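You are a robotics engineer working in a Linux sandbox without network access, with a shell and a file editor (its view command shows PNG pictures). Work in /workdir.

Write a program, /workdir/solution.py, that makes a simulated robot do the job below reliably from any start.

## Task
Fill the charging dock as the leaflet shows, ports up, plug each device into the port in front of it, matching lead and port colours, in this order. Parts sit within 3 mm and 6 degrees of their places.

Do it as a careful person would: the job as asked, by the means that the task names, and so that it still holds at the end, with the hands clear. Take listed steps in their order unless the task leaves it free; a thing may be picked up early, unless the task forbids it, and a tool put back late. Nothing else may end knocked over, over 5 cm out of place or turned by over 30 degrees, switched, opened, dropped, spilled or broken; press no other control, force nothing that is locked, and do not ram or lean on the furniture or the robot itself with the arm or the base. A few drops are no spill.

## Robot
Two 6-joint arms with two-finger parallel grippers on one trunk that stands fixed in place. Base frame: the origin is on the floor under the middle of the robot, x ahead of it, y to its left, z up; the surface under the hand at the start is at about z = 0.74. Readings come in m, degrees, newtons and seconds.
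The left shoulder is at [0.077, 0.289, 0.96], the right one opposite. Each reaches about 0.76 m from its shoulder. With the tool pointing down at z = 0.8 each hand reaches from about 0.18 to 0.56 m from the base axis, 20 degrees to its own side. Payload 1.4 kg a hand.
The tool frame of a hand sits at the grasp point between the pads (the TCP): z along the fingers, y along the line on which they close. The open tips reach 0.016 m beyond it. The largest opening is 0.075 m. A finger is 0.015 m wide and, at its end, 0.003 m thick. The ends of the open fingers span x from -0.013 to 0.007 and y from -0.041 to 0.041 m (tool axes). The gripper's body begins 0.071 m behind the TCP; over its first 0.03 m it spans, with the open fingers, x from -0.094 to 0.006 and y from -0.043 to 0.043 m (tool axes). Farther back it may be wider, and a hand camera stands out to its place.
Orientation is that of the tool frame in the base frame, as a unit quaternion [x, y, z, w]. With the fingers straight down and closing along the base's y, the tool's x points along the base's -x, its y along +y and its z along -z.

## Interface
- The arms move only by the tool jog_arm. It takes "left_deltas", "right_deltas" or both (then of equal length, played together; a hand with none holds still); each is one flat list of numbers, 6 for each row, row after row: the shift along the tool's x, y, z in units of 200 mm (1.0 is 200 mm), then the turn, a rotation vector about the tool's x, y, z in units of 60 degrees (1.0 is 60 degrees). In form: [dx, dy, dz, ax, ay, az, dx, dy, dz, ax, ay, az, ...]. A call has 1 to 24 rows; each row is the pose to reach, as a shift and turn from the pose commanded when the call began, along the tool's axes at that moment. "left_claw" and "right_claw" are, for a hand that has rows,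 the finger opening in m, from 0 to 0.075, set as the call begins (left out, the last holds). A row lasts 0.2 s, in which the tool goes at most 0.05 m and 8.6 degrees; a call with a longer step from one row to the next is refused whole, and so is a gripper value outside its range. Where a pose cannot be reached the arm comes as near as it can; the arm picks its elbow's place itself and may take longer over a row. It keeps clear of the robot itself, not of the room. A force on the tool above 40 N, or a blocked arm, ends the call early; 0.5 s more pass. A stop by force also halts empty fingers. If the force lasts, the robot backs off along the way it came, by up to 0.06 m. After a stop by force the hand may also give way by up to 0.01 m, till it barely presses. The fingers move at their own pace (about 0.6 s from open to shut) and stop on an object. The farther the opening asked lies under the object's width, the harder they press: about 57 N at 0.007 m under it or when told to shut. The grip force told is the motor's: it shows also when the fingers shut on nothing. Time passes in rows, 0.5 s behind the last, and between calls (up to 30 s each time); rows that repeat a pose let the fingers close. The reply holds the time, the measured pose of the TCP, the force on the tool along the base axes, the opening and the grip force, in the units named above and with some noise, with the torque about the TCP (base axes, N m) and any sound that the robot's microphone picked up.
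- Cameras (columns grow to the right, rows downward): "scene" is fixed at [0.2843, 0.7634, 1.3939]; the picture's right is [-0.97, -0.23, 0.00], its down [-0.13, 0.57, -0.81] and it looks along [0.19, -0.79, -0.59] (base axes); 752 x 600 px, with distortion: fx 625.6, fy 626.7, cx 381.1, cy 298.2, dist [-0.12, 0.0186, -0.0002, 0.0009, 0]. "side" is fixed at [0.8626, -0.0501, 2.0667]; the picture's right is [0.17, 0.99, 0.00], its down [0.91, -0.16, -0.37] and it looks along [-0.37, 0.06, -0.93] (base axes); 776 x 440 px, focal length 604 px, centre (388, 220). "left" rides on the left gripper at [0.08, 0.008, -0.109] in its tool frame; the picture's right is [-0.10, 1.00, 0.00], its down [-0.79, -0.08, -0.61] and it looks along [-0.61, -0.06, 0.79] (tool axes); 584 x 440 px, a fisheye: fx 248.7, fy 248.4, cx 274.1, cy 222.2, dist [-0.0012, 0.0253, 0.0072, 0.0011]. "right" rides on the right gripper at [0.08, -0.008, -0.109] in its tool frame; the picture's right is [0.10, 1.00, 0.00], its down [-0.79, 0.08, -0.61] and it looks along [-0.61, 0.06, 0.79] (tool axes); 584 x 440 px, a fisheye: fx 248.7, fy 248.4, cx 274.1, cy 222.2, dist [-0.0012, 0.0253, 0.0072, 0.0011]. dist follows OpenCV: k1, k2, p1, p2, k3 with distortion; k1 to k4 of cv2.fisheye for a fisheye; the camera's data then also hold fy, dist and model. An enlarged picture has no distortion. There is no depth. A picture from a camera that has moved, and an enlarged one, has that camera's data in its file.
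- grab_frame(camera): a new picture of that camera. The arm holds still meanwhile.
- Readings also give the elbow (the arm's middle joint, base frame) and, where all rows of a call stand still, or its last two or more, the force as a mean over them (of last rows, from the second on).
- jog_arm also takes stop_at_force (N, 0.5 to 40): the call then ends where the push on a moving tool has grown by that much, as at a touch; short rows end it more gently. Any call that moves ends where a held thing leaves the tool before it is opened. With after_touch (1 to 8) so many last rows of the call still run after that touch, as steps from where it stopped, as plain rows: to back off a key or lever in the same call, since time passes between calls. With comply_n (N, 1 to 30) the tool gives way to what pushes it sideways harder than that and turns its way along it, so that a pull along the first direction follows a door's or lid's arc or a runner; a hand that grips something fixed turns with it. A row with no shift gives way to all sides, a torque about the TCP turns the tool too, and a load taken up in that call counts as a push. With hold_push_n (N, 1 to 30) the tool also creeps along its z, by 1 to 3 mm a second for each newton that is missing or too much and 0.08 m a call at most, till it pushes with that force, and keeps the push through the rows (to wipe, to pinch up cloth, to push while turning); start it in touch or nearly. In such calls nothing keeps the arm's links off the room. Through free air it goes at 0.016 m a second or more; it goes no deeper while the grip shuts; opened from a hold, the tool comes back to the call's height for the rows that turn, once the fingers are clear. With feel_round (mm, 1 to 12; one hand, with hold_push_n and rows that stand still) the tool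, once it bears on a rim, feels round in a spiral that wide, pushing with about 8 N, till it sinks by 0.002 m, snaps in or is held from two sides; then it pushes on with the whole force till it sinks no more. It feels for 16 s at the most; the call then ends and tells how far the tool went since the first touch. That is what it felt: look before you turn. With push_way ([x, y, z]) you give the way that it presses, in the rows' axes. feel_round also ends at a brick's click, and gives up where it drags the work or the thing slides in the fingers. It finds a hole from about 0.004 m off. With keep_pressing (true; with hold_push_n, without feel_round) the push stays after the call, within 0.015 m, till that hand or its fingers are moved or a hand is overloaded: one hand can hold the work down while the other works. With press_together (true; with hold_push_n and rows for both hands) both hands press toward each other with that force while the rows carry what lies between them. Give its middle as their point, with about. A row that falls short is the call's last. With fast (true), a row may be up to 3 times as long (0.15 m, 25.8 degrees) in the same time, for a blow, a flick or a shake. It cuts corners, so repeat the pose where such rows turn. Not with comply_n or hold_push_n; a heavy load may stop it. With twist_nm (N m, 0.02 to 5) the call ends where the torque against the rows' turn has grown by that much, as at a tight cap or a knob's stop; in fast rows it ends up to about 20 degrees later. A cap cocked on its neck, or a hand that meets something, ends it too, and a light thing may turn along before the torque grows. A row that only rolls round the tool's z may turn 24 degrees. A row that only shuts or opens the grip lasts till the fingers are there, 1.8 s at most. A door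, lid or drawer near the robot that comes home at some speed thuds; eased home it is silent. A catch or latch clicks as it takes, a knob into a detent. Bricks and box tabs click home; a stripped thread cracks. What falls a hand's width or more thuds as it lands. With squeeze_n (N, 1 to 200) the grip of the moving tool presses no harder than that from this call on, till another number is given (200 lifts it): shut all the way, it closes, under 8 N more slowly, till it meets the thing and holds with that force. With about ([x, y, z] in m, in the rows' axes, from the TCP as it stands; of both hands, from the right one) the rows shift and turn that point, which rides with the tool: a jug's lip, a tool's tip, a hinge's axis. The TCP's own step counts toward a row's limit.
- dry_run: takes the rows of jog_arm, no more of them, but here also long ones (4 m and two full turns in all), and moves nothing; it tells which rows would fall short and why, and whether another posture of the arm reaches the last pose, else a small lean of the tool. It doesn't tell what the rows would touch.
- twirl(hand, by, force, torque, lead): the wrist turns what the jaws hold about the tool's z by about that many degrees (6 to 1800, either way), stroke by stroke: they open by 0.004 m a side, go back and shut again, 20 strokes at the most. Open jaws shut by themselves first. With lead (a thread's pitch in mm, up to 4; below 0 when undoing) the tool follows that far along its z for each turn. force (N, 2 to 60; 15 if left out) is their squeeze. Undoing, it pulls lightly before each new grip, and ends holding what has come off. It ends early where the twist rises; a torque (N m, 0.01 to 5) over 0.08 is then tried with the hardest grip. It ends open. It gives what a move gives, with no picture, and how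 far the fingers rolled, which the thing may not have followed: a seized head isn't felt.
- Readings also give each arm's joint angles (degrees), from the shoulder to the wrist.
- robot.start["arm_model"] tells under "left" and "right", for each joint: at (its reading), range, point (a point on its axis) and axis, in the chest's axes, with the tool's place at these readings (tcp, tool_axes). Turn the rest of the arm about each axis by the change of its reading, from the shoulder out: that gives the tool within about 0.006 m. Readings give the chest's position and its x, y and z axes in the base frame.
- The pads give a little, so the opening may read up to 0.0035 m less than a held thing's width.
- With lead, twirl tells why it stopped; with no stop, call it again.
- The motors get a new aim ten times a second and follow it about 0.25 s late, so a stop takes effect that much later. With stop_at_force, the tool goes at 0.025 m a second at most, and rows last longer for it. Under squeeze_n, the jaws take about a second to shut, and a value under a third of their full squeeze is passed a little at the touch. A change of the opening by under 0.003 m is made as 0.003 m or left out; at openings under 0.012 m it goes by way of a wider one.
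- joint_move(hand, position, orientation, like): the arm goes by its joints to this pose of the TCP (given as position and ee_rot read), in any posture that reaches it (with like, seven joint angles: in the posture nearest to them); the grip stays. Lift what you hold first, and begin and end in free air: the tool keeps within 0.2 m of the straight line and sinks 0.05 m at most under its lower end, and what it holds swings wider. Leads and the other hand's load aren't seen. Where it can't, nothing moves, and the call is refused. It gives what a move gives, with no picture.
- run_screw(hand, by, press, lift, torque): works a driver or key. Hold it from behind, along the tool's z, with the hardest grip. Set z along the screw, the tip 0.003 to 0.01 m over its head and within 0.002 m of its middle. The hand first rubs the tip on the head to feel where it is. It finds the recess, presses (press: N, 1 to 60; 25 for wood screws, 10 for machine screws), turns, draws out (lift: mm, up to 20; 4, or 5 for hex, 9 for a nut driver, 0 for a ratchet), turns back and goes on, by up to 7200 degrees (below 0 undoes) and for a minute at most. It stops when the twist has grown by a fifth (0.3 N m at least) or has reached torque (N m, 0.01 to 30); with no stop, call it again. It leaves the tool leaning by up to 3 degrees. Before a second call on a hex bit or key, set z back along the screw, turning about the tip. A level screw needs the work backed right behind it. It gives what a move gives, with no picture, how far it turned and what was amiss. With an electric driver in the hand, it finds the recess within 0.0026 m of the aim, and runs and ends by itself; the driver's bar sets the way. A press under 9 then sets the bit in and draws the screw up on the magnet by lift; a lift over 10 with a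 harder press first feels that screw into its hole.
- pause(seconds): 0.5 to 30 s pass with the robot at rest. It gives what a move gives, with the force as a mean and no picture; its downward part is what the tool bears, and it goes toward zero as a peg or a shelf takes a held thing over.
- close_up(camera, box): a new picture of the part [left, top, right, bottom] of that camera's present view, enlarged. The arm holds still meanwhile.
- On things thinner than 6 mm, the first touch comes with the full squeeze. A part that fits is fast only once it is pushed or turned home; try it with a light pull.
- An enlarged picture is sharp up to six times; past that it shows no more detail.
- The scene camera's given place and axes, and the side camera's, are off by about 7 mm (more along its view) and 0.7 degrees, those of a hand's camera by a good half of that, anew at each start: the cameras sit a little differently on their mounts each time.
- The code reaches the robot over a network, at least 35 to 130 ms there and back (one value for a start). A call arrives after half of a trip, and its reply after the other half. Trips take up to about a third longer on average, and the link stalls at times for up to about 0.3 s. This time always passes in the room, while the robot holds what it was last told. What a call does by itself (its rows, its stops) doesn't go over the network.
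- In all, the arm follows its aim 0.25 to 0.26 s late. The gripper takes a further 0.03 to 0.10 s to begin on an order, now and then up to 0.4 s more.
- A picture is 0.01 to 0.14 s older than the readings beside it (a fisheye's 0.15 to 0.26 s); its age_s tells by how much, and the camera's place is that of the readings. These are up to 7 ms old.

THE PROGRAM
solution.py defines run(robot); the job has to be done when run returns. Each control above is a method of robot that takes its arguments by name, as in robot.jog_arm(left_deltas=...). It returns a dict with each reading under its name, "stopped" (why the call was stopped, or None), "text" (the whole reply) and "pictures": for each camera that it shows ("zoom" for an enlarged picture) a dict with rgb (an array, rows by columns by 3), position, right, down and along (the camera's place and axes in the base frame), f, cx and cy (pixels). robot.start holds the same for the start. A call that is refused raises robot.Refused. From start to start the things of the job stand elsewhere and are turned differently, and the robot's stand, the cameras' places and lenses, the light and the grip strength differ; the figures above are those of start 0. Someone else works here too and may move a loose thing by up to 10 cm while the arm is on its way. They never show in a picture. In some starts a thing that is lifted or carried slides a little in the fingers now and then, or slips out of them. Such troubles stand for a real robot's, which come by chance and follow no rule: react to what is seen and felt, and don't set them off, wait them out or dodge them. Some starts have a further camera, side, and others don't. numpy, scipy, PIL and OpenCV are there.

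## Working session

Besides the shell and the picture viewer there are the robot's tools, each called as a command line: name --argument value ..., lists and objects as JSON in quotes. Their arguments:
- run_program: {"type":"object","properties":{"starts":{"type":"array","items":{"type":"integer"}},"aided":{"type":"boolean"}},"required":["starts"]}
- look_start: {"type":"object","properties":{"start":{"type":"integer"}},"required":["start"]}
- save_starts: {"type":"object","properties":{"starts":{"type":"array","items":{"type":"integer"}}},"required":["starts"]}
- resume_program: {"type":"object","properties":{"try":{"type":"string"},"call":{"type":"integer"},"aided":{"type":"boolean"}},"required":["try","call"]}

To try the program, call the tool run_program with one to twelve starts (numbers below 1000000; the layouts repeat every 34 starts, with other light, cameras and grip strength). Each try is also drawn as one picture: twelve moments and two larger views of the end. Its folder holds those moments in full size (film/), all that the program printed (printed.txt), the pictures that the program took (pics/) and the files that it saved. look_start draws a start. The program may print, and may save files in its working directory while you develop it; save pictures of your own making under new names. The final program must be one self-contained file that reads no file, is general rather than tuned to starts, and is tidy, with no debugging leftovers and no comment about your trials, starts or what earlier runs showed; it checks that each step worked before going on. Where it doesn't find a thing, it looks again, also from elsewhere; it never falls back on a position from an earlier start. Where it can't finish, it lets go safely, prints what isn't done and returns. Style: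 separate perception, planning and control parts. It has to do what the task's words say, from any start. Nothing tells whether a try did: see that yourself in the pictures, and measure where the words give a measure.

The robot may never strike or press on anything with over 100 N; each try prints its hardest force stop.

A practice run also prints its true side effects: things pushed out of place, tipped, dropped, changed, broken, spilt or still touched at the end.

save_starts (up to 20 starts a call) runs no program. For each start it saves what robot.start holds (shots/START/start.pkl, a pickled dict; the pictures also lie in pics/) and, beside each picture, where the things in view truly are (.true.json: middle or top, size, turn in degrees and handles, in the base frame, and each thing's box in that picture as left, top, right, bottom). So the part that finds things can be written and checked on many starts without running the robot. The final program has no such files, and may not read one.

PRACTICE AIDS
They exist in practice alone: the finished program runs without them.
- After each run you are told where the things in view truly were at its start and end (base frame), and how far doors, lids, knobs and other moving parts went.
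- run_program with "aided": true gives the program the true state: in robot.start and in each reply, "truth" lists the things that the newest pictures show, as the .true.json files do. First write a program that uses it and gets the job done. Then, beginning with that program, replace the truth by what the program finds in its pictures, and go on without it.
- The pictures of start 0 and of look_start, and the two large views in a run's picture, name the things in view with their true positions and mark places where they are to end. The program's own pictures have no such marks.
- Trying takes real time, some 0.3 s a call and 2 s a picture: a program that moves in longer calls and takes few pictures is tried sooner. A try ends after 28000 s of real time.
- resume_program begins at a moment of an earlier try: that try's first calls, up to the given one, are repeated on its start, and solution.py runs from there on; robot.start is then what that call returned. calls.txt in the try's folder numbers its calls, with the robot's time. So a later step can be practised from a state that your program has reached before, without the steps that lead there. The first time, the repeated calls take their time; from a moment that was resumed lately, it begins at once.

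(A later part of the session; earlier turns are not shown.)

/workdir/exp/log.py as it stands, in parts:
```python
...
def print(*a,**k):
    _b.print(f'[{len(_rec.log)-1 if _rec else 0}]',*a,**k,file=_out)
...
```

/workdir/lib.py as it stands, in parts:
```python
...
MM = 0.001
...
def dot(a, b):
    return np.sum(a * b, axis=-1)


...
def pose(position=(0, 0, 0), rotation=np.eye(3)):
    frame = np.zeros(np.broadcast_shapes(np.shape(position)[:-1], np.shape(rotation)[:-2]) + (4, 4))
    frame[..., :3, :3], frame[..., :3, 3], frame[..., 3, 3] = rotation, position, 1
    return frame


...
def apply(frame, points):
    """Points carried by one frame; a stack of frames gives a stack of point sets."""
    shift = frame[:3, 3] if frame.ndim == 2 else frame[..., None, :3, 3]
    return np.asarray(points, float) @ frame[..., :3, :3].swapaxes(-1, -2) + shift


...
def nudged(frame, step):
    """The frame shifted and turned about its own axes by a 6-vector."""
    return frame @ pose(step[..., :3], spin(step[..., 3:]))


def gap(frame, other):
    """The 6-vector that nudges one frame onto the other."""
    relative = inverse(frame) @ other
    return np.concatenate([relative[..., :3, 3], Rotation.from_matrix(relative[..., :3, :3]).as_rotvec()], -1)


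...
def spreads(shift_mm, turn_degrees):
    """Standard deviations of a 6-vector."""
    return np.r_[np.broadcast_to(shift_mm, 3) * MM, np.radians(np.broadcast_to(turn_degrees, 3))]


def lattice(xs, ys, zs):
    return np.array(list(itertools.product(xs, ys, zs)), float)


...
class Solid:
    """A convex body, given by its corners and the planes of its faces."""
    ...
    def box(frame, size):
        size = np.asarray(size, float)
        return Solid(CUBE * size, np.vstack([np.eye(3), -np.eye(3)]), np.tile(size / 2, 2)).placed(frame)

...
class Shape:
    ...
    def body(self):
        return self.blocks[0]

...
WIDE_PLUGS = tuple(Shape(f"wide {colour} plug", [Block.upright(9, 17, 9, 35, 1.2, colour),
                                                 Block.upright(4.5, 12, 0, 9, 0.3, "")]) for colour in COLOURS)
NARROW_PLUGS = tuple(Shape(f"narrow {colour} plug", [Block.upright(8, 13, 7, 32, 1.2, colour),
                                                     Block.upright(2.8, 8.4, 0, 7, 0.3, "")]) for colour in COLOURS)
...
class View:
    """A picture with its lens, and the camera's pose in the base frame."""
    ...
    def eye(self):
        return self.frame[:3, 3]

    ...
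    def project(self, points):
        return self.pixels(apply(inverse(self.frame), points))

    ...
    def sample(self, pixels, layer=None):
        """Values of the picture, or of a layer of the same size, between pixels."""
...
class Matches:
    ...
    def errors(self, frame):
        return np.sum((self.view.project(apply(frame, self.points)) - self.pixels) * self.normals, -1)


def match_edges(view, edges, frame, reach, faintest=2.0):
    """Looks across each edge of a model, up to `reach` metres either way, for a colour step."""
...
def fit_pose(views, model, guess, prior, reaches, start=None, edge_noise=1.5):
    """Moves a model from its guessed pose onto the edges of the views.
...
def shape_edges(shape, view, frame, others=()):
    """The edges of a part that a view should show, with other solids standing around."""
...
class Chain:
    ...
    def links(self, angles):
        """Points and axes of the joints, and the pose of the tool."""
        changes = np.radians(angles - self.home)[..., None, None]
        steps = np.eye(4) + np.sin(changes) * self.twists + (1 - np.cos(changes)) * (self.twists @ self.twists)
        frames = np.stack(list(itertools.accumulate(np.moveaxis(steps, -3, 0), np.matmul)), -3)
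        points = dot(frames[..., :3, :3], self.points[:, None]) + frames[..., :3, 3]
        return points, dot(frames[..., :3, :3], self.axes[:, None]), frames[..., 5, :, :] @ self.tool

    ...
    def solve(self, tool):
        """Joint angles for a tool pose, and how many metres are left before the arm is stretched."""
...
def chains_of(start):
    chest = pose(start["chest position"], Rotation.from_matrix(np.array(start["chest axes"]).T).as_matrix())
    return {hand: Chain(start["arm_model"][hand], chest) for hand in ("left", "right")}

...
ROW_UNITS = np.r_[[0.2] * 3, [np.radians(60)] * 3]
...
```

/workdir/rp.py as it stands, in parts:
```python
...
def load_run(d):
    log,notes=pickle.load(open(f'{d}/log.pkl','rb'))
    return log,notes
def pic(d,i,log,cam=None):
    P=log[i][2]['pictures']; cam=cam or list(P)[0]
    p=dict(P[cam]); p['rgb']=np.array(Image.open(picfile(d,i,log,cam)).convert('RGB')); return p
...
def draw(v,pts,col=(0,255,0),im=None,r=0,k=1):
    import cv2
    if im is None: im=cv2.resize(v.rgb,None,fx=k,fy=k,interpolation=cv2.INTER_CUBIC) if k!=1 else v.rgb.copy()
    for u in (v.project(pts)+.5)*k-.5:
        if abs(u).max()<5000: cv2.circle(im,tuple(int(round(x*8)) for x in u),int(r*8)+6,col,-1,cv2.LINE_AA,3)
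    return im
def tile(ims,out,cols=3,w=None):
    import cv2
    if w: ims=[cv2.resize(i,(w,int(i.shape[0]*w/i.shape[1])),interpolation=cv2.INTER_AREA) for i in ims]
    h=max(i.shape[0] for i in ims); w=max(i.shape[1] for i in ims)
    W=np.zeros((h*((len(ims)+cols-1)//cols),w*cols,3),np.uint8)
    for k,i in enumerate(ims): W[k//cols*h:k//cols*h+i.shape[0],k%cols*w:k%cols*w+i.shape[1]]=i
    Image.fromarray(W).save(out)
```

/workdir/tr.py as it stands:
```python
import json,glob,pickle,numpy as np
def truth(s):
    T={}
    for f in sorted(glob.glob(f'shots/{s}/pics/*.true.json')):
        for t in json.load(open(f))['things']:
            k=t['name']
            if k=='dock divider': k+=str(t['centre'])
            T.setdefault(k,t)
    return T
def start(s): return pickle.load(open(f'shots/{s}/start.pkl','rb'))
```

View /tmp/f.png

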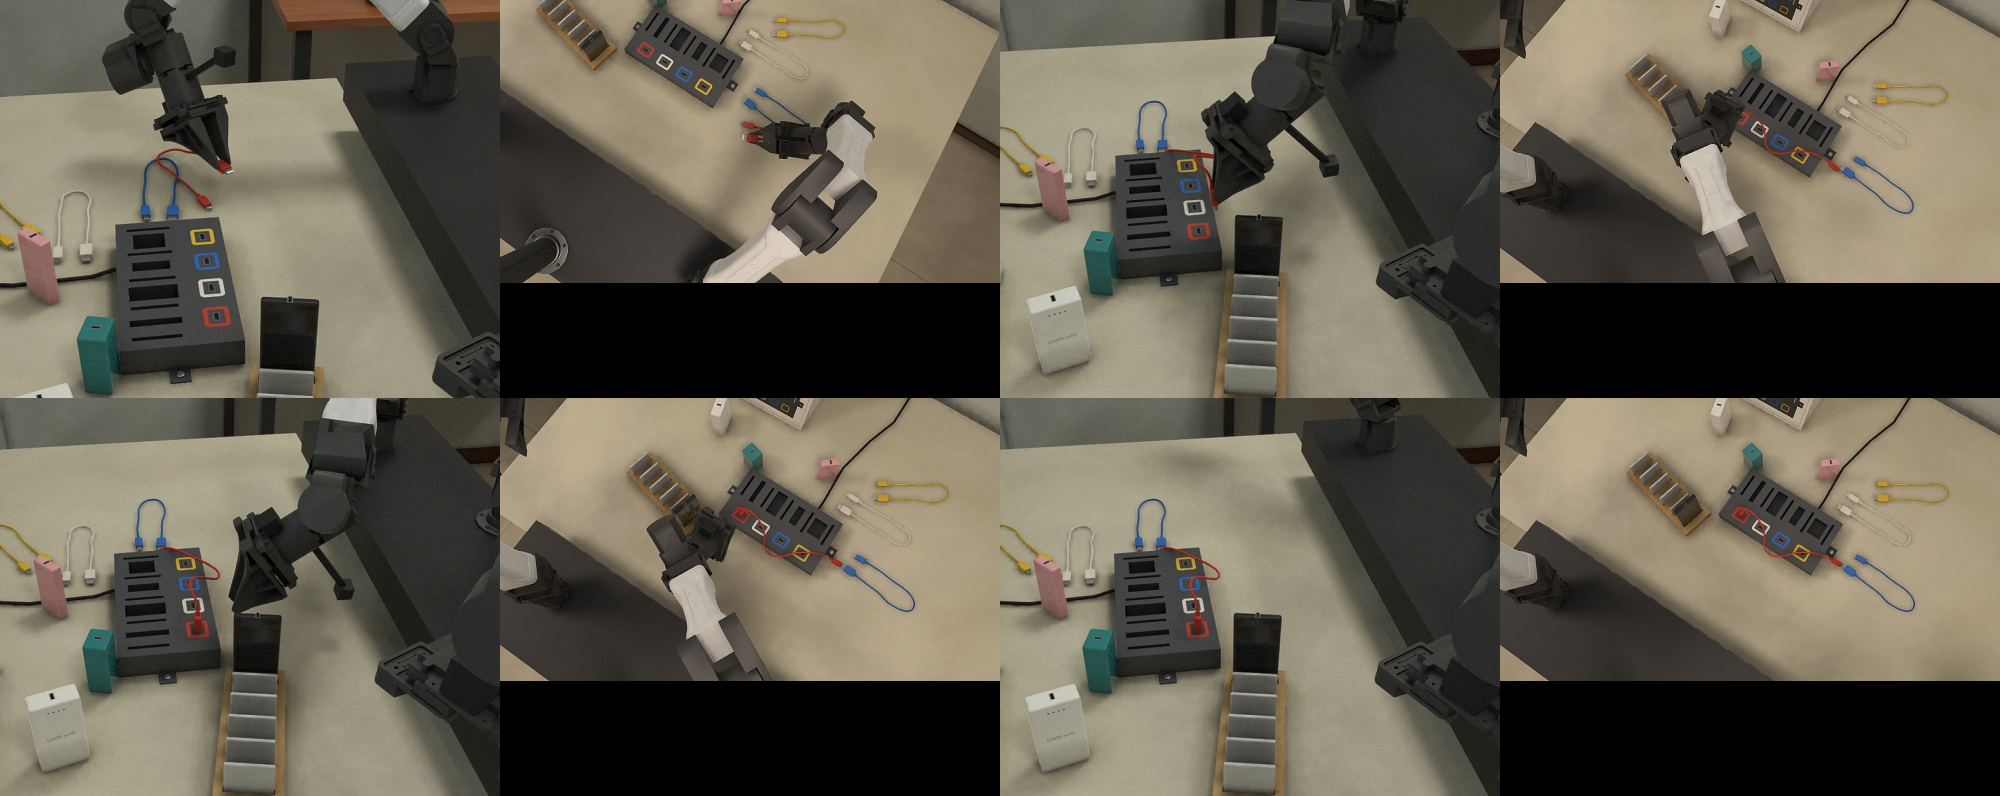

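View /tmp/g.png

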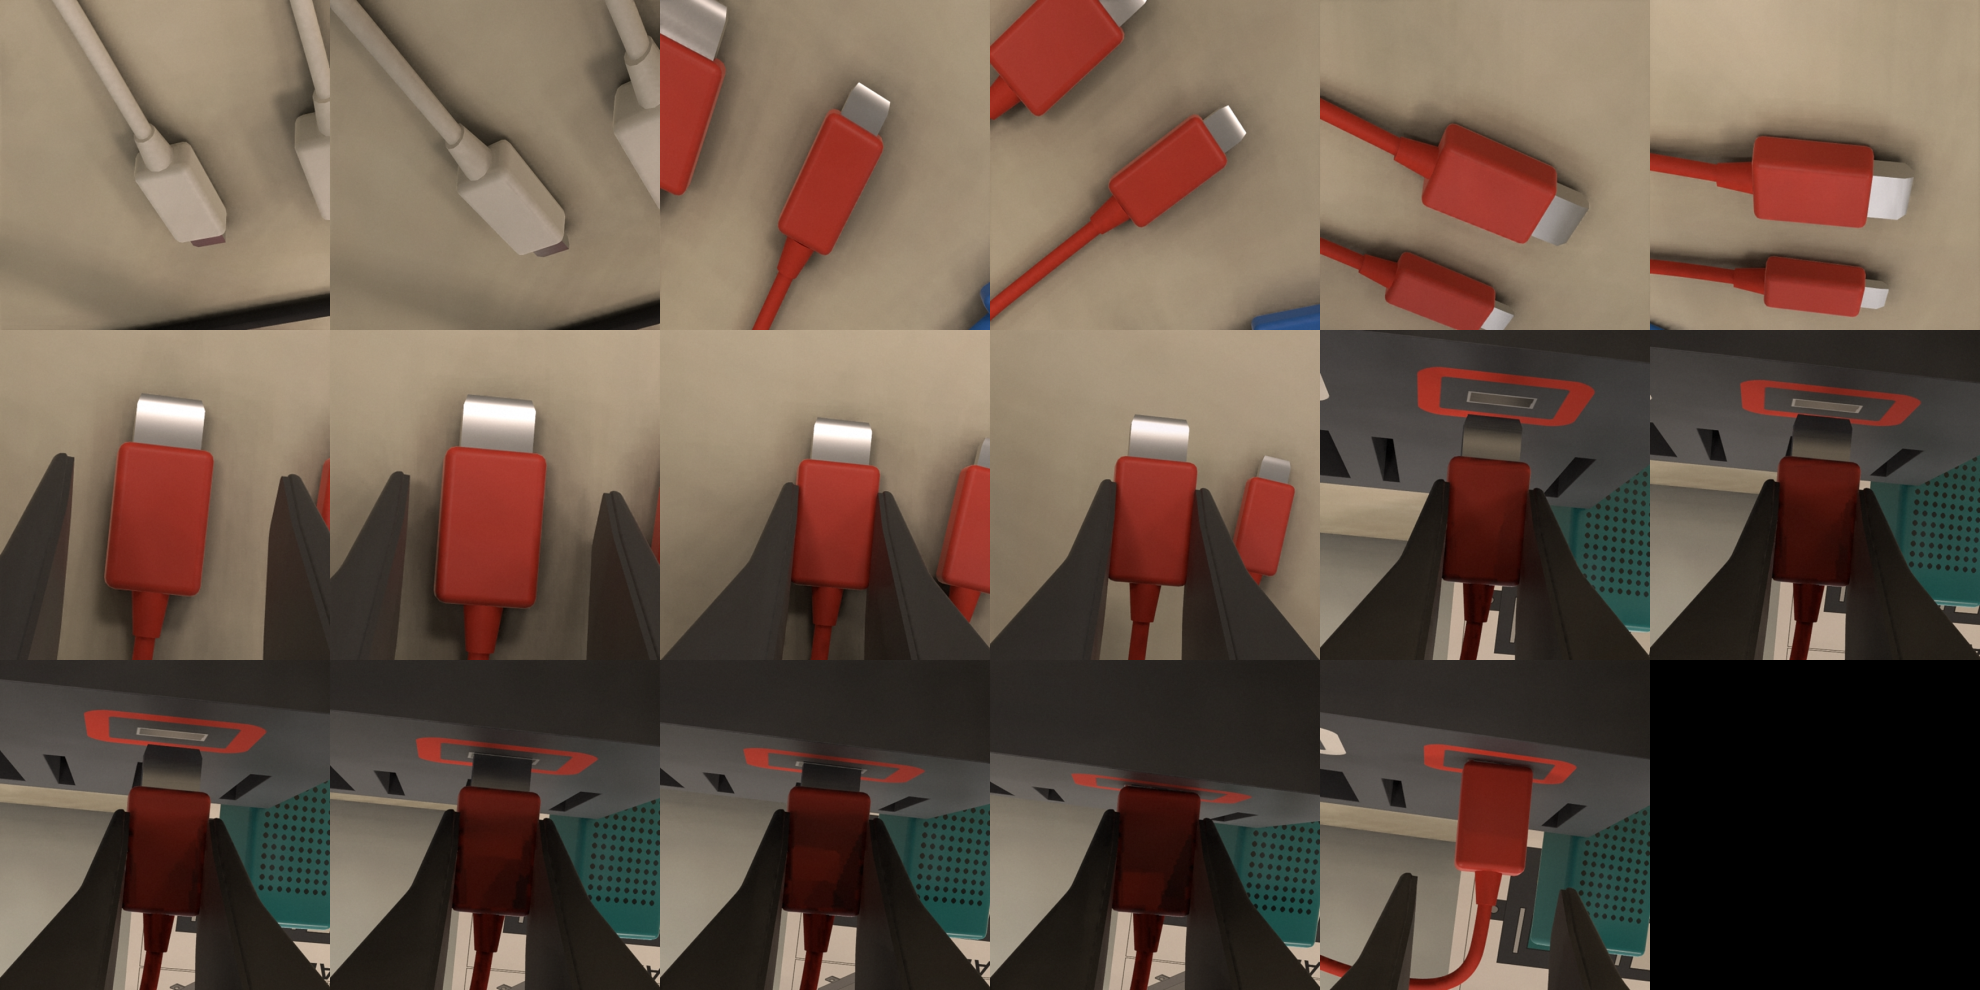

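```bash
cd /workdir && cat > an11.py <<'E'
from rp import *
from lib import *
import copy
np.set_printoptions(linewidth=200,suppress=True,precision=2)
D={'wide':[],'narrow':[]}; rect=[]
FINE=[4*MM,3*MM,2*MM,1.2*MM,.8*MM]
for s in (11,29,32):
    d=f'runs/008_start{s}'; log,notes=load_run(d)
    def mk(n):
        v=View(pic(d,n[1],log),n[3]); v.frame=n[2]; return v
    for k in D:
        ns=[n for n in notes if n[0]==k+' red plug']; V=[mk(n) for n in ns]
        if k=='wide': V+=[mk(n) for n in notes if n[0] in('hover','down')]
        for v in V: D[k].append((v,ns[0][4]))
def sizefit(S0,data):
    S=copy.deepcopy(S0); S.blocks=S.blocks[:1]
    for it in range(4):
        A=[];b=[];Fs=[]
        for v,G in data:
            f=fit_pose([v],lambda v,F:shape_edges(S,v,F),G,spreads([1.5,15,15],[5,.5,.5]),[14*MM,10*MM,6*MM]+FINE); Fs.append(f.frame)
            E=shape_edges(S,v,f.frame); mm=match_edges(v,E,f.frame,.6*MM); e=mm.errors(f.frame)
            J=np.stack([(mm.errors(nudged(f.frame,s))-e)/s.sum() for s in np.eye(6)*1e-5],1)
            sg=np.sign(mm.points-S.body.centre); idx=[np.argmin(np.abs(E.points-p).sum(1)) for p in mm.points]
            corner=sg*(np.abs(E.along[idx])<.5)
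            K=np.c_[J[:,:3]*corner/2,np.sum(J[:,:3]*(E.across[idx]-corner),1)]
            w=1/(1+(e/.7)**2); pr=np.diag(1/spreads([.7,9,9],[9,.3,.3]))*1.5
            H=np.r_[J*w[:,None],pr]; P=np.eye(len(H))-H@np.linalg.pinv(H)
            A.append(P@np.r_[K*w[:,None],np.zeros((6,4))]); b.append(P@np.r_[-e*w,pr@gap(f.frame,G)*[1,0,0,0,1,1]])
        x=np.linalg.lstsq(np.vstack(A),np.concatenate(b),rcond=None)[0]
        S.body.size=S.body.size+x[:3]; S.body.rounding=max(S.body.rounding+x[3],1e-4)
    print(S.name,S.body.size*1000,S.body.rounding*1000,np.array([F[2,3]-.74 for F in Fs])*1000)
    return S,Fs
for k,S0,sel in(('wide',WIDE_PLUGS[0],(1,2,6,7)),('narrow',NARROW_PLUGS[0],(0,1,2,4))):
    S,Fs=sizefit(S0,D[k])
    for i in sel:
        v=D[k][i][0]; g=lattice([-2 if k=='wide' else -1.4],np.arange(-12,12,.1),np.arange(-3,47,.1))*MM
        im=v.sample(v.project(apply(Fs[i],g))).reshape(240,500,3).astype(np.uint8)
        for z in range(0,47,5): im[:8,30+z*10]=255
        for y in range(-10,11,2): im[120+y*10,:8]=255
        rect.append(im)
tile(rect,'/tmp/g.png',4)
# joint stiffness
R=[]
for s in (11,32):
    log,notes=load_run(f'runs/008_start{s}'); c=chains_of(log[0][2])['right']
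    rd=lambda r:pose(r['right_position'],Rotation.from_quat(r['right_ee_rot']).as_matrix())
    cmd=rd(log[0][2])
    for i,(n,kw,r) in enumerate(log):
        if n=='jog_arm' and 'right_deltas' in kw:
            cmd=nudged(cmd,np.array(kw['right_deltas'][-6:])*ROW_UNITS)
            if r['stopped']: break
            q=c.solve(rd(r))[0]; dq=c.solve(cmd)[0]-q; p,ax,T=c.links(q)
            tau=-(dot(np.cross(ax,T[:3,3]-p),np.array(r['right_ft_force']))+ax@r['right_moment'])
            R.append(np.r_[np.radians(dq),tau])
R=np.array(R)
for j in range(6): k=R[:,j]@R[:,6+j]/(R[:,j]@R[:,j]); print(j,round(k,1),'resid Nm',np.std(R[:,6+j]-k*R[:,j]).round(2),'range',R[:,6+j].min().round(2),R[:,6+j].max().round(2),'free sd',np.percentile(abs(R[:,6+j]),[50,75]))
E
python3 an11.py; cat > /tmp/a.py <<'E'
import sys; sys.path.insert(0,'/workdir')
from rp import *
from lib import *
from tr import start
ims=[]
for s in (11,0,4):
  for cam in('scene','side'):
    v=View(start(s)['pictures'][cam]); im=v.rgb.copy()
    B=Solid.box(pose((.02,0,.872)),(.2,.84,.04))
    for a,b in itertools.combinations(B.corners,2):
        if (np.abs(a-b)>1e-6).sum()==1: draw(v,np.linspace(a,b,40),im=im)
    ims.append(im)
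tile(ims,'/tmp/f.png',3,620)
E
python3 /tmp/a.py
```

```text
wide red plug [ 9.07 16.68 25.66] 1.7412655938412427 [ 5.65  5.43  7.23  1.    4.6   5.07  5.07  4.59  4.01  4.46  6.46 -1.06]
narrow red plug [ 7.46 12.8  24.91] 1.2038298374463607 [5.18 5.33 3.39 0.6  5.08 5.75]
0 180.3 resid Nm 0.69 range -3.39 1.1 free sd [0.34 0.58]
1 232.5 resid Nm 1.1 range -1.58 7.65 free sd [0.44 0.86]
2 20.9 resid Nm 1.03 range -2.92 2.33 free sd [0.82 1.23]
3 -10.5 resid Nm 0.76 range -2.92 2.12 free sd [0.45 0.79]
4 18.5 resid Nm 0.18 range -1.13 0.41 free sd [0.14 0.24]
5 9.6 resid Nm 0.12 range -0.31 0.51 free sd [0.07 0.14]
```

View /tmp/g.png

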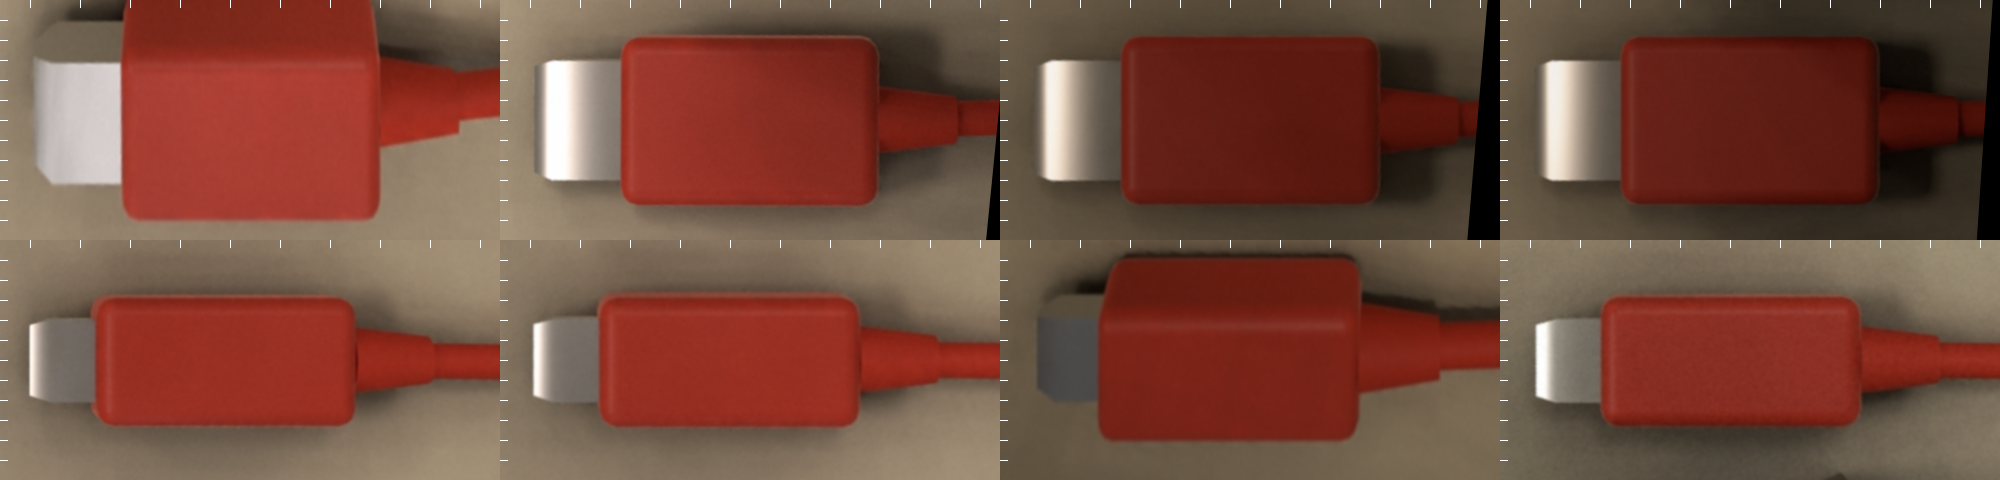

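View /tmp/f.png

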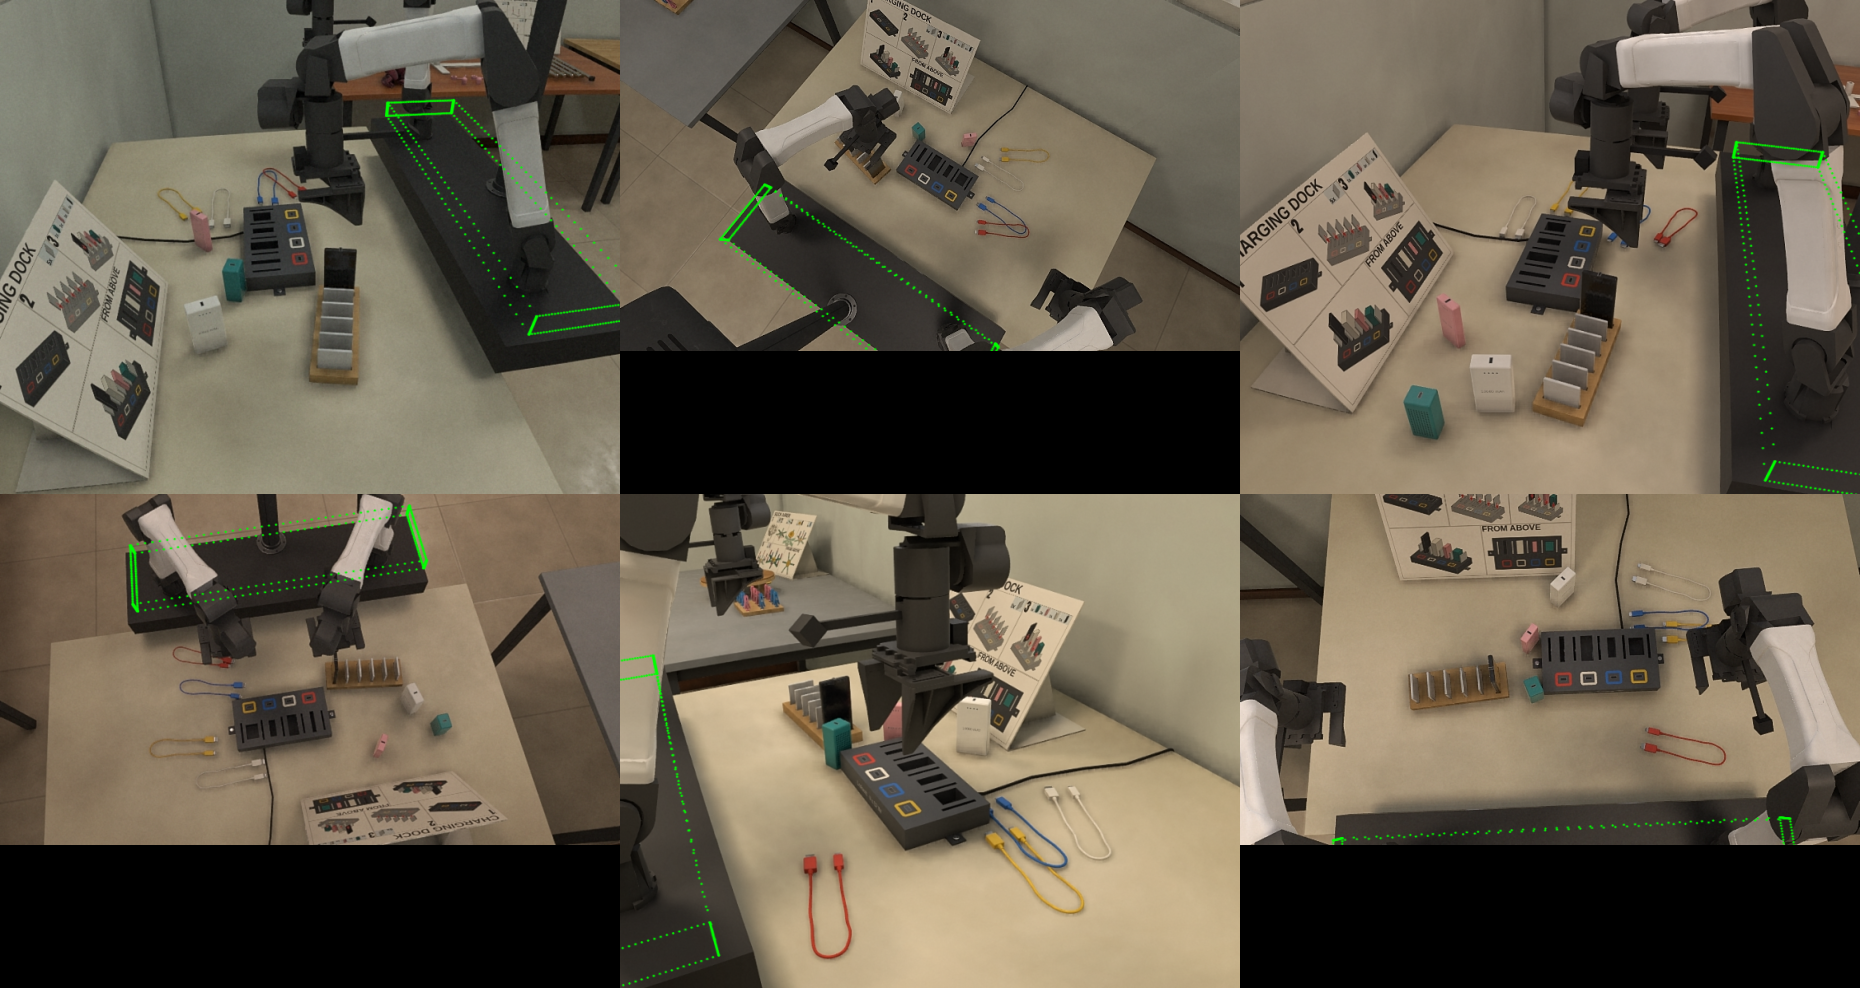

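```bash
cd /workdir && cat > /tmp/a.py <<'E'
import sys; sys.path.insert(0,'/workdir')
from rp import *
from lib import *
np.set_printoptions(linewidth=200,suppress=True,precision=2)
for s,lo in ((11,73),(29,70),(32,72)):
    log,notes=load_run(f'runs/008_start{s}'); c=chains_of(log[0][2])['right']
    rd=lambda r:pose(r['right_position'],Rotation.from_quat(r['right_ee_rot']).as_matrix())
    cmd=rd(log[0][2])
    for i,(n,kw,r) in enumerate(log):
        if n=='jog_arm' and 'right_deltas' in kw:
            cmd=nudged(cmd,np.array(kw['right_deltas'][-6:])*ROW_UNITS)
            if r['stopped']: break
            q=c.solve(rd(r))[0]; dq=c.solve(cmd)[0]-q; p,ax,T=c.links(q)
            tau=-(dot(np.cross(ax,T[:3,3]-p),np.array(r['right_ft_force']))+ax@r['right_moment'])
            if lo+1<i<lo+12 and i%2==0: print(s,i,dq,tau,tau/np.radians(dq),r['right_moment'])
E
python3 /tmp/a.py
```

```text
11 78 [-0.18  0.56  0.07 -0.17 -1.36  0.57] [-0.53  2.44 -0.8  -0.98 -0.76  0.31] [ 165.84  250.65 -654.46  337.06   31.99   31.5 ] [-0.01, 0.03, 0.02]
11 82 [-0.48  1.18 -0.34  0.19 -2.45  0.98] [-3.39  6.35  1.79  0.03 -0.61  0.07] [ 406.16  307.27 -302.96    8.5    14.3     4.37] [0.04, 0.04, -0.07]
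11 84 [-0.57  1.24  0.09 -0.53 -2.8   1.18] [-2.84  7.65  1.26 -0.51 -1.13  0.23] [284.53 354.82 813.4   54.86  23.14  11.24] [0.17, 0.2, 0.01]
29 72 [-0.12 -0.04  0.08 -0.21 -0.23 -0.42] [-0.05  0.95  0.85  0.31 -0.   -0.02] [   24.54 -1495.68   577.4    -83.71     0.59     2.29] [-0.02, 0.11, 0.01]
29 76 [-0.26  0.72  0.34 -0.72 -1.06  0.21] [-0.88  4.9   1.51 -0.12 -0.32  0.15] [196.38 389.72 254.39   9.48  17.11  39.81] [-0.13, 0.19, -0.02]
29 80 [-0.44  1.51  0.33 -0.45 -1.87  0.96] [-2.7   9.96  4.04  0.55 -0.26  0.17] [353.55 378.54 698.8  -70.49   8.06  10.01] [-0.19, 0.33, 0.04]
32 74 [-0.01  0.41 -0.22  0.2  -0.26  0.19] [ 0.34  1.66 -0.21 -0.17 -0.56  0.06] [-1896.34   232.07    53.59   -47.62   124.54    18.18] [0.09, 0.02, -0.04]
32 76 [-0.29  0.47 -0.08  0.07 -1.11  0.18] [-0.75  3.01 -0.16 -0.21 -0.58  0.11] [ 148.01  368.52  113.55 -185.25   29.86   34.48] [0.08, 0.03, -0.01]
32 78 [-0.37  0.92 -0.19 -0.11 -1.39  0.54] [-2.91  5.76  0.86  0.11 -0.42  0.14] [ 448.65  359.45 -253.95  -56.22   17.17   15.13] [-0.01, 0.2, 0.02]
32 80 [-0.5   0.67 -0.05 -0.08 -1.66  0.63] [-2.19  3.97 -0.34 -0.38 -0.56  0.25] [249.25 341.2  375.88 288.87  19.24  22.53] [-0.12, 0.04, -0.03]
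32 82 [-0.6   1.33 -0.27 -0.11 -2.21  0.69] [-3.12  6.94 -0.28 -0.4  -0.87  0.27] [295.86 298.82  58.44 201.1   22.46  22.93] [0.09, 0.27, 0.06]
```

```bash
cd /workdir && wc -l src/*.py exp/*.py *.py && cat src/00_head.py src/10_parts.py
```

```text
   156 src/00_head.py
   109 src/10_parts.py
   282 src/20_view.py
    47 src/30_dock.py
    15 src/32_fingers.py
    73 src/50_kin.py
    93 src/52_calib.py
   112 src/54_plan.py
   107 src/70_arm.py
    38 exp/e1.py
    50 exp/e2.py
    50 exp/e2m.py
    49 exp/e3.py
    43 exp/e3m.py
    32 exp/log.py
    21 an1.py
    47 an10.py
    56 an11.py
    37 an2.py
    23 an3.py
    16 an4.py
    17 an5.py
    29 an6.py
    38 an7.py
    31 an8.py
    27 an9.py
     5 build.py
    28 cam.py
   994 lib.py
   595 lib_old.py
    13 mont.py
    29 rp.py
  1124 solution.py
    10 tr.py
  4396 total
"""Fill the charging dock as its leaflet shows and plug every device in."""
from dataclasses import dataclass, field
import itertools

import cv2
import numpy as np
from scipy import ndimage
from scipy.sparse.csgraph import dijkstra
from scipy.spatial import ConvexHull
from scipy.spatial.transform import Rotation

MM = 0.001
TABLE_Z = 0.74
X, Y, Z = np.eye(3)


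class Setback(Exception):
    """A step did not go as planned; the job takes stock and tries again."""


# ======================================================================
# Geometry. A frame is a 4 x 4 matrix; most helpers also take stacks of them.
# ======================================================================

def unit(v):
    v = np.asarray(v, float)
    return v / np.maximum(np.linalg.norm(v, axis=-1, keepdims=True), 1e-12)


def dot(a, b):
    return np.sum(a * b, axis=-1)


def cross_matrix(vector):
    return np.cross(np.eye(3), np.asarray(vector, float)[..., None, :])


def spin(vector):
    """Rotation matrix of a rotation vector in radians."""
    angle, cross = np.linalg.norm(vector, axis=-1)[..., None, None] / np.pi, cross_matrix(vector)
    return np.eye(3) + np.sinc(angle) * cross + 0.5 * np.sinc(angle / 2) ** 2 * cross @ cross


def turn(axis, degrees):
    return spin(np.radians(degrees)[..., None] * np.asarray(axis, float))


def pose(position=(0, 0, 0), rotation=np.eye(3)):
    frame = np.zeros(np.broadcast_shapes(np.shape(position)[:-1], np.shape(rotation)[:-2]) + (4, 4))
    frame[..., :3, :3], frame[..., :3, 3], frame[..., 3, 3] = rotation, position, 1
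    return frame


def inverse(frame):
    return np.linalg.inv(frame)


def apply(frame, points):
    """Points carried by one frame; a stack of frames gives a stack of point sets."""
    shift = frame[:3, 3] if frame.ndim == 2 else frame[..., None, :3, 3]
    return np.asarray(points, float) @ frame[..., :3, :3].swapaxes(-1, -2) + shift


def shifted(frame, shift):
    """The frame moved along the axes that it is given in."""
    return pose(frame[..., :3, 3] + shift, frame[..., :3, :3])


def nudged(frame, step):
    """The frame shifted and turned about its own axes by a 6-vector."""
    return frame @ pose(step[..., :3], spin(step[..., 3:]))


def gap(frame, other):
    """The 6-vector that nudges one frame onto the other."""
    relative = inverse(frame) @ other
    return np.concatenate([relative[..., :3, 3], Rotation.from_matrix(relative[..., :3, :3]).as_rotvec()], -1)


def apart(frame, other):
    """Distance in metres and angle in degrees between two frames."""
    step = gap(frame, other)
    return np.linalg.norm(step[..., :3], axis=-1), np.degrees(np.linalg.norm(step[..., 3:], axis=-1))


def line(start, goal, step=10 * MM, degrees=4.0):
    """Frames on the straight way from one frame to another, without the first."""
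    distance, angle = apart(start, goal)
    count = int(max(distance / step, angle / degrees)) + 1
    return nudged(start, np.arange(1, count + 1)[:, None] / count * gap(start, goal))


def flat_pose(x, y, z, yaw):
    return pose((x, y, z), turn(Z, yaw))


def yaw_of(frame):
    return np.degrees(np.arctan2(frame[1, 0], frame[0, 0]))


def wrap(degrees, period=360.0):
    return (degrees + period / 2) % period - period / 2


def spreads(shift_mm, turn_degrees):
    """Standard deviations of a 6-vector."""
    return np.r_[np.broadcast_to(shift_mm, 3) * MM, np.radians(np.broadcast_to(turn_degrees, 3))]


def lattice(xs, ys, zs):
    return np.array(list(itertools.product(xs, ys, zs)), float)


CUBE = lattice(*[(-0.5, 0.5)] * 3)


class Solid:
    """A convex body, given by its corners and the planes of its faces."""

    def __init__(self, corners, normals, offsets):
        self.corners, self.normals, self.offsets = corners, normals, offsets

    @staticmethod
    def box(frame, size):
        size = np.asarray(size, float)
        return Solid(CUBE * size, np.vstack([np.eye(3), -np.eye(3)]), np.tile(size / 2, 2)).placed(frame)

    @staticmethod
    def hull(corners):
        planes = np.unique(ConvexHull(corners).equations.round(6), axis=0)
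        return Solid(corners, planes[:, :3], -planes[:, 3])

    def placed(self, frame):
        normals = self.normals @ frame[:3, :3].T
        return Solid(apply(frame, self.corners), normals, self.offsets + normals @ frame[:3, 3])

    def distance(self, points):
        """How far points lie outside a box; below zero inside."""
        heights = points @ self.normals.T - self.offsets
        return np.linalg.norm(np.maximum(heights, 0), axis=-1) + np.minimum(heights.max(-1), 0)

    def hides(self, eye, points, margin=0.0):
        """Whether the body, grown by a margin, lies between the eye and each point."""
        height = self.normals @ eye - self.offsets - margin
        rate = (points - eye) @ self.normals.T
        crossing = -height / np.where(np.abs(rate) < 1e-12, 1e-12, rate)
        enter = np.where(rate < 0, crossing, 0).max(-1)
        leave = np.where(rate >= 0, crossing, 1).min(-1)
        return np.maximum(enter, 0) < np.minimum(leave, 1)


def in_sight(eye, points, solids, margin=MM):
    seen = np.ones(points.shape[:-1], bool)
    for solid in solids:
        seen &= ~solid.hides(eye, points, margin)
    return seen

# ======================================================================
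# The parts, by their own measures
# ======================================================================
# Dock frame: origin in the middle of the top face, x from the ports to the pockets,
# y toward the red port, z up.

DOCK_SIZE = np.array([140, 260, 36]) * MM
ROW_X = 27 * MM
PORT_X = -43 * MM
SLOT_Y = np.array([112, 56, 0, -56, -112]) * MM
BAY_Y = np.array([84, 28, -28, -84]) * MM
SLOT_SIZE = np.array([56.7, 5.7]) * MM
POCKET_SIZES = np.array([[60.2, 11.3], [59.2, 27.2], [47.2, 18.2], [41.2, 33.2]]) * MM
COLOURS = ("red", "white", "blue", "yellow")

SOCKET_RIM = np.array([5.2, 11.0]) * MM


@dataclass
class Tint:
    """A colour as multiples of the table's red, green and blue, and how far its logarithms stray."""
    ratios: tuple
    hue_spread: float = 0.22
    shade_spread: float = 0.45


TINTS = {
    "table": Tint((1.0, 1.0, 1.0), 0.04), "dock": Tint((0.43, 0.47, 0.58)), "hole": Tint((0.15, 0.16, 0.2)),
    "red": Tint((1.05, 0.38, 0.36), 0.35), "white": Tint((1.08, 1.11, 1.2), 0.05),
    "blue": Tint((0.3, 0.62, 1.25), 0.35), "yellow": Tint((1.15, 1.0, 0.38), 0.35),
    "teal": Tint((0.32, 0.59, 0.65), 0.25), "pink": Tint((0.98, 0.75, 0.84), 0.1), "grey": Tint((0.8, 0.85, 0.97), 0.06),
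    "black": Tint((0.3, 0.32, 0.38), 0.25), "wood": Tint((0.95, 0.75, 0.5), 0.15), "finger": Tint((0.3, 0.3, 0.33)),
}


@dataclass
class Block:
    """A box with rounded edges."""
    centre: np.ndarray
    size: np.ndarray
    rounding: float
    tint: str

    @staticmethod
    def upright(x, y, low, high, rounding, tint):
        """A block on the z axis; measures in millimetres."""
        return Block(np.array([0, 0, low + high]) / 2 * MM, np.array([x, y, high - low]) * MM, rounding * MM, tint)

    def solid(self):
        return Solid.box(pose(self.centre), self.size)


@dataclass(eq=False)
class Shape:
    """A loose part. Its frame sits at the end that goes in first, with the dock's axes when it is in place."""
    name: str
    blocks: list
    has_port: bool = False

    @property
    def body(self):
        return self.blocks[0]

    @property
    def size(self):
        return np.r_[self.body.size[:2], self.body.centre[2] + self.body.size[2] / 2]

    def solid(self, frame):
        return Solid.box(frame @ pose(self.size[2] / 2 * Z), self.size)

    def skin(self):
        """Points all over the part's edges and faces."""
        points = lattice(*(np.linspace(-0.5, 0.5, int(extent / (9 * MM)) + 2) for extent in self.size))
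        return (points[np.abs(points).max(1) == 0.5] + 0.5 * Z) * self.size


DIVIDER = Shape("divider", [Block.upright(55.5, 4.5, 0, 60, 1.3, "grey")])
RACK = Shape("rack", [Block.upright(80, 219, 0, 20.5, 0.3, "wood")])
RACK_SLOTS = pose(lattice([0], np.arange(-88, 93, 36), [5]) * MM)
DEVICES = (
    Shape("phone", [Block.upright(59, 10, 0, 124, 2, "black")], True),
    Shape("big battery pack", [Block.upright(58, 26, 0, 104, 2.5, "white")], True),
    Shape("slim battery pack", [Block.upright(46, 17, 0, 92, 2, "pink")], True),
    Shape("speaker", [Block.upright(40, 32, 0, 80, 2.5, "teal")], True),
)
WIDE_PLUGS = tuple(Shape(f"wide {colour} plug", [Block.upright(9, 17, 9, 35, 1.2, colour),
                                                 Block.upright(4.5, 12, 0, 9, 0.3, "")]) for colour in COLOURS)
NARROW_PLUGS = tuple(Shape(f"narrow {colour} plug", [Block.upright(8, 13, 7, 32, 1.2, colour),
                                                     Block.upright(2.8, 8.4, 0, 7, 0.3, "")]) for colour in COLOURS)


# The gripper, in the tool frame: a finger's reach toward -x and its thickness at each z, in millimetres.
FINGER_Z, FINGER_BACK, FINGER_THICKNESS = (-71, -62, -12, 15.5), (-94, -85, -31, -5), (28, 28, 7.7, 3)
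FINGER_FRONT = 6
PALM = Solid.box(pose((-0.044, 0, -0.086)), (0.1, 0.1, 0.03))


def finger_section(z, opening, across=2):
    """Points around both fingers at one depth."""
    xs = np.linspace(np.interp(z, FINGER_Z, FINGER_BACK), FINGER_FRONT, across)
    points = lattice(xs, (0, np.interp(z, FINGER_Z, FINGER_THICKNESS)), [z]) * MM + opening / 2 * Y
    return points, points * (1, -1, 1)


def gripper_solids(opening):
    sections = [finger_section(z, opening) for z in FINGER_Z]
    return [PALM] + [Solid.hull(np.vstack([section[side] for section in chosen]))
                     for side in (0, 1) for chosen in (sections[:3], sections[2:])]
```

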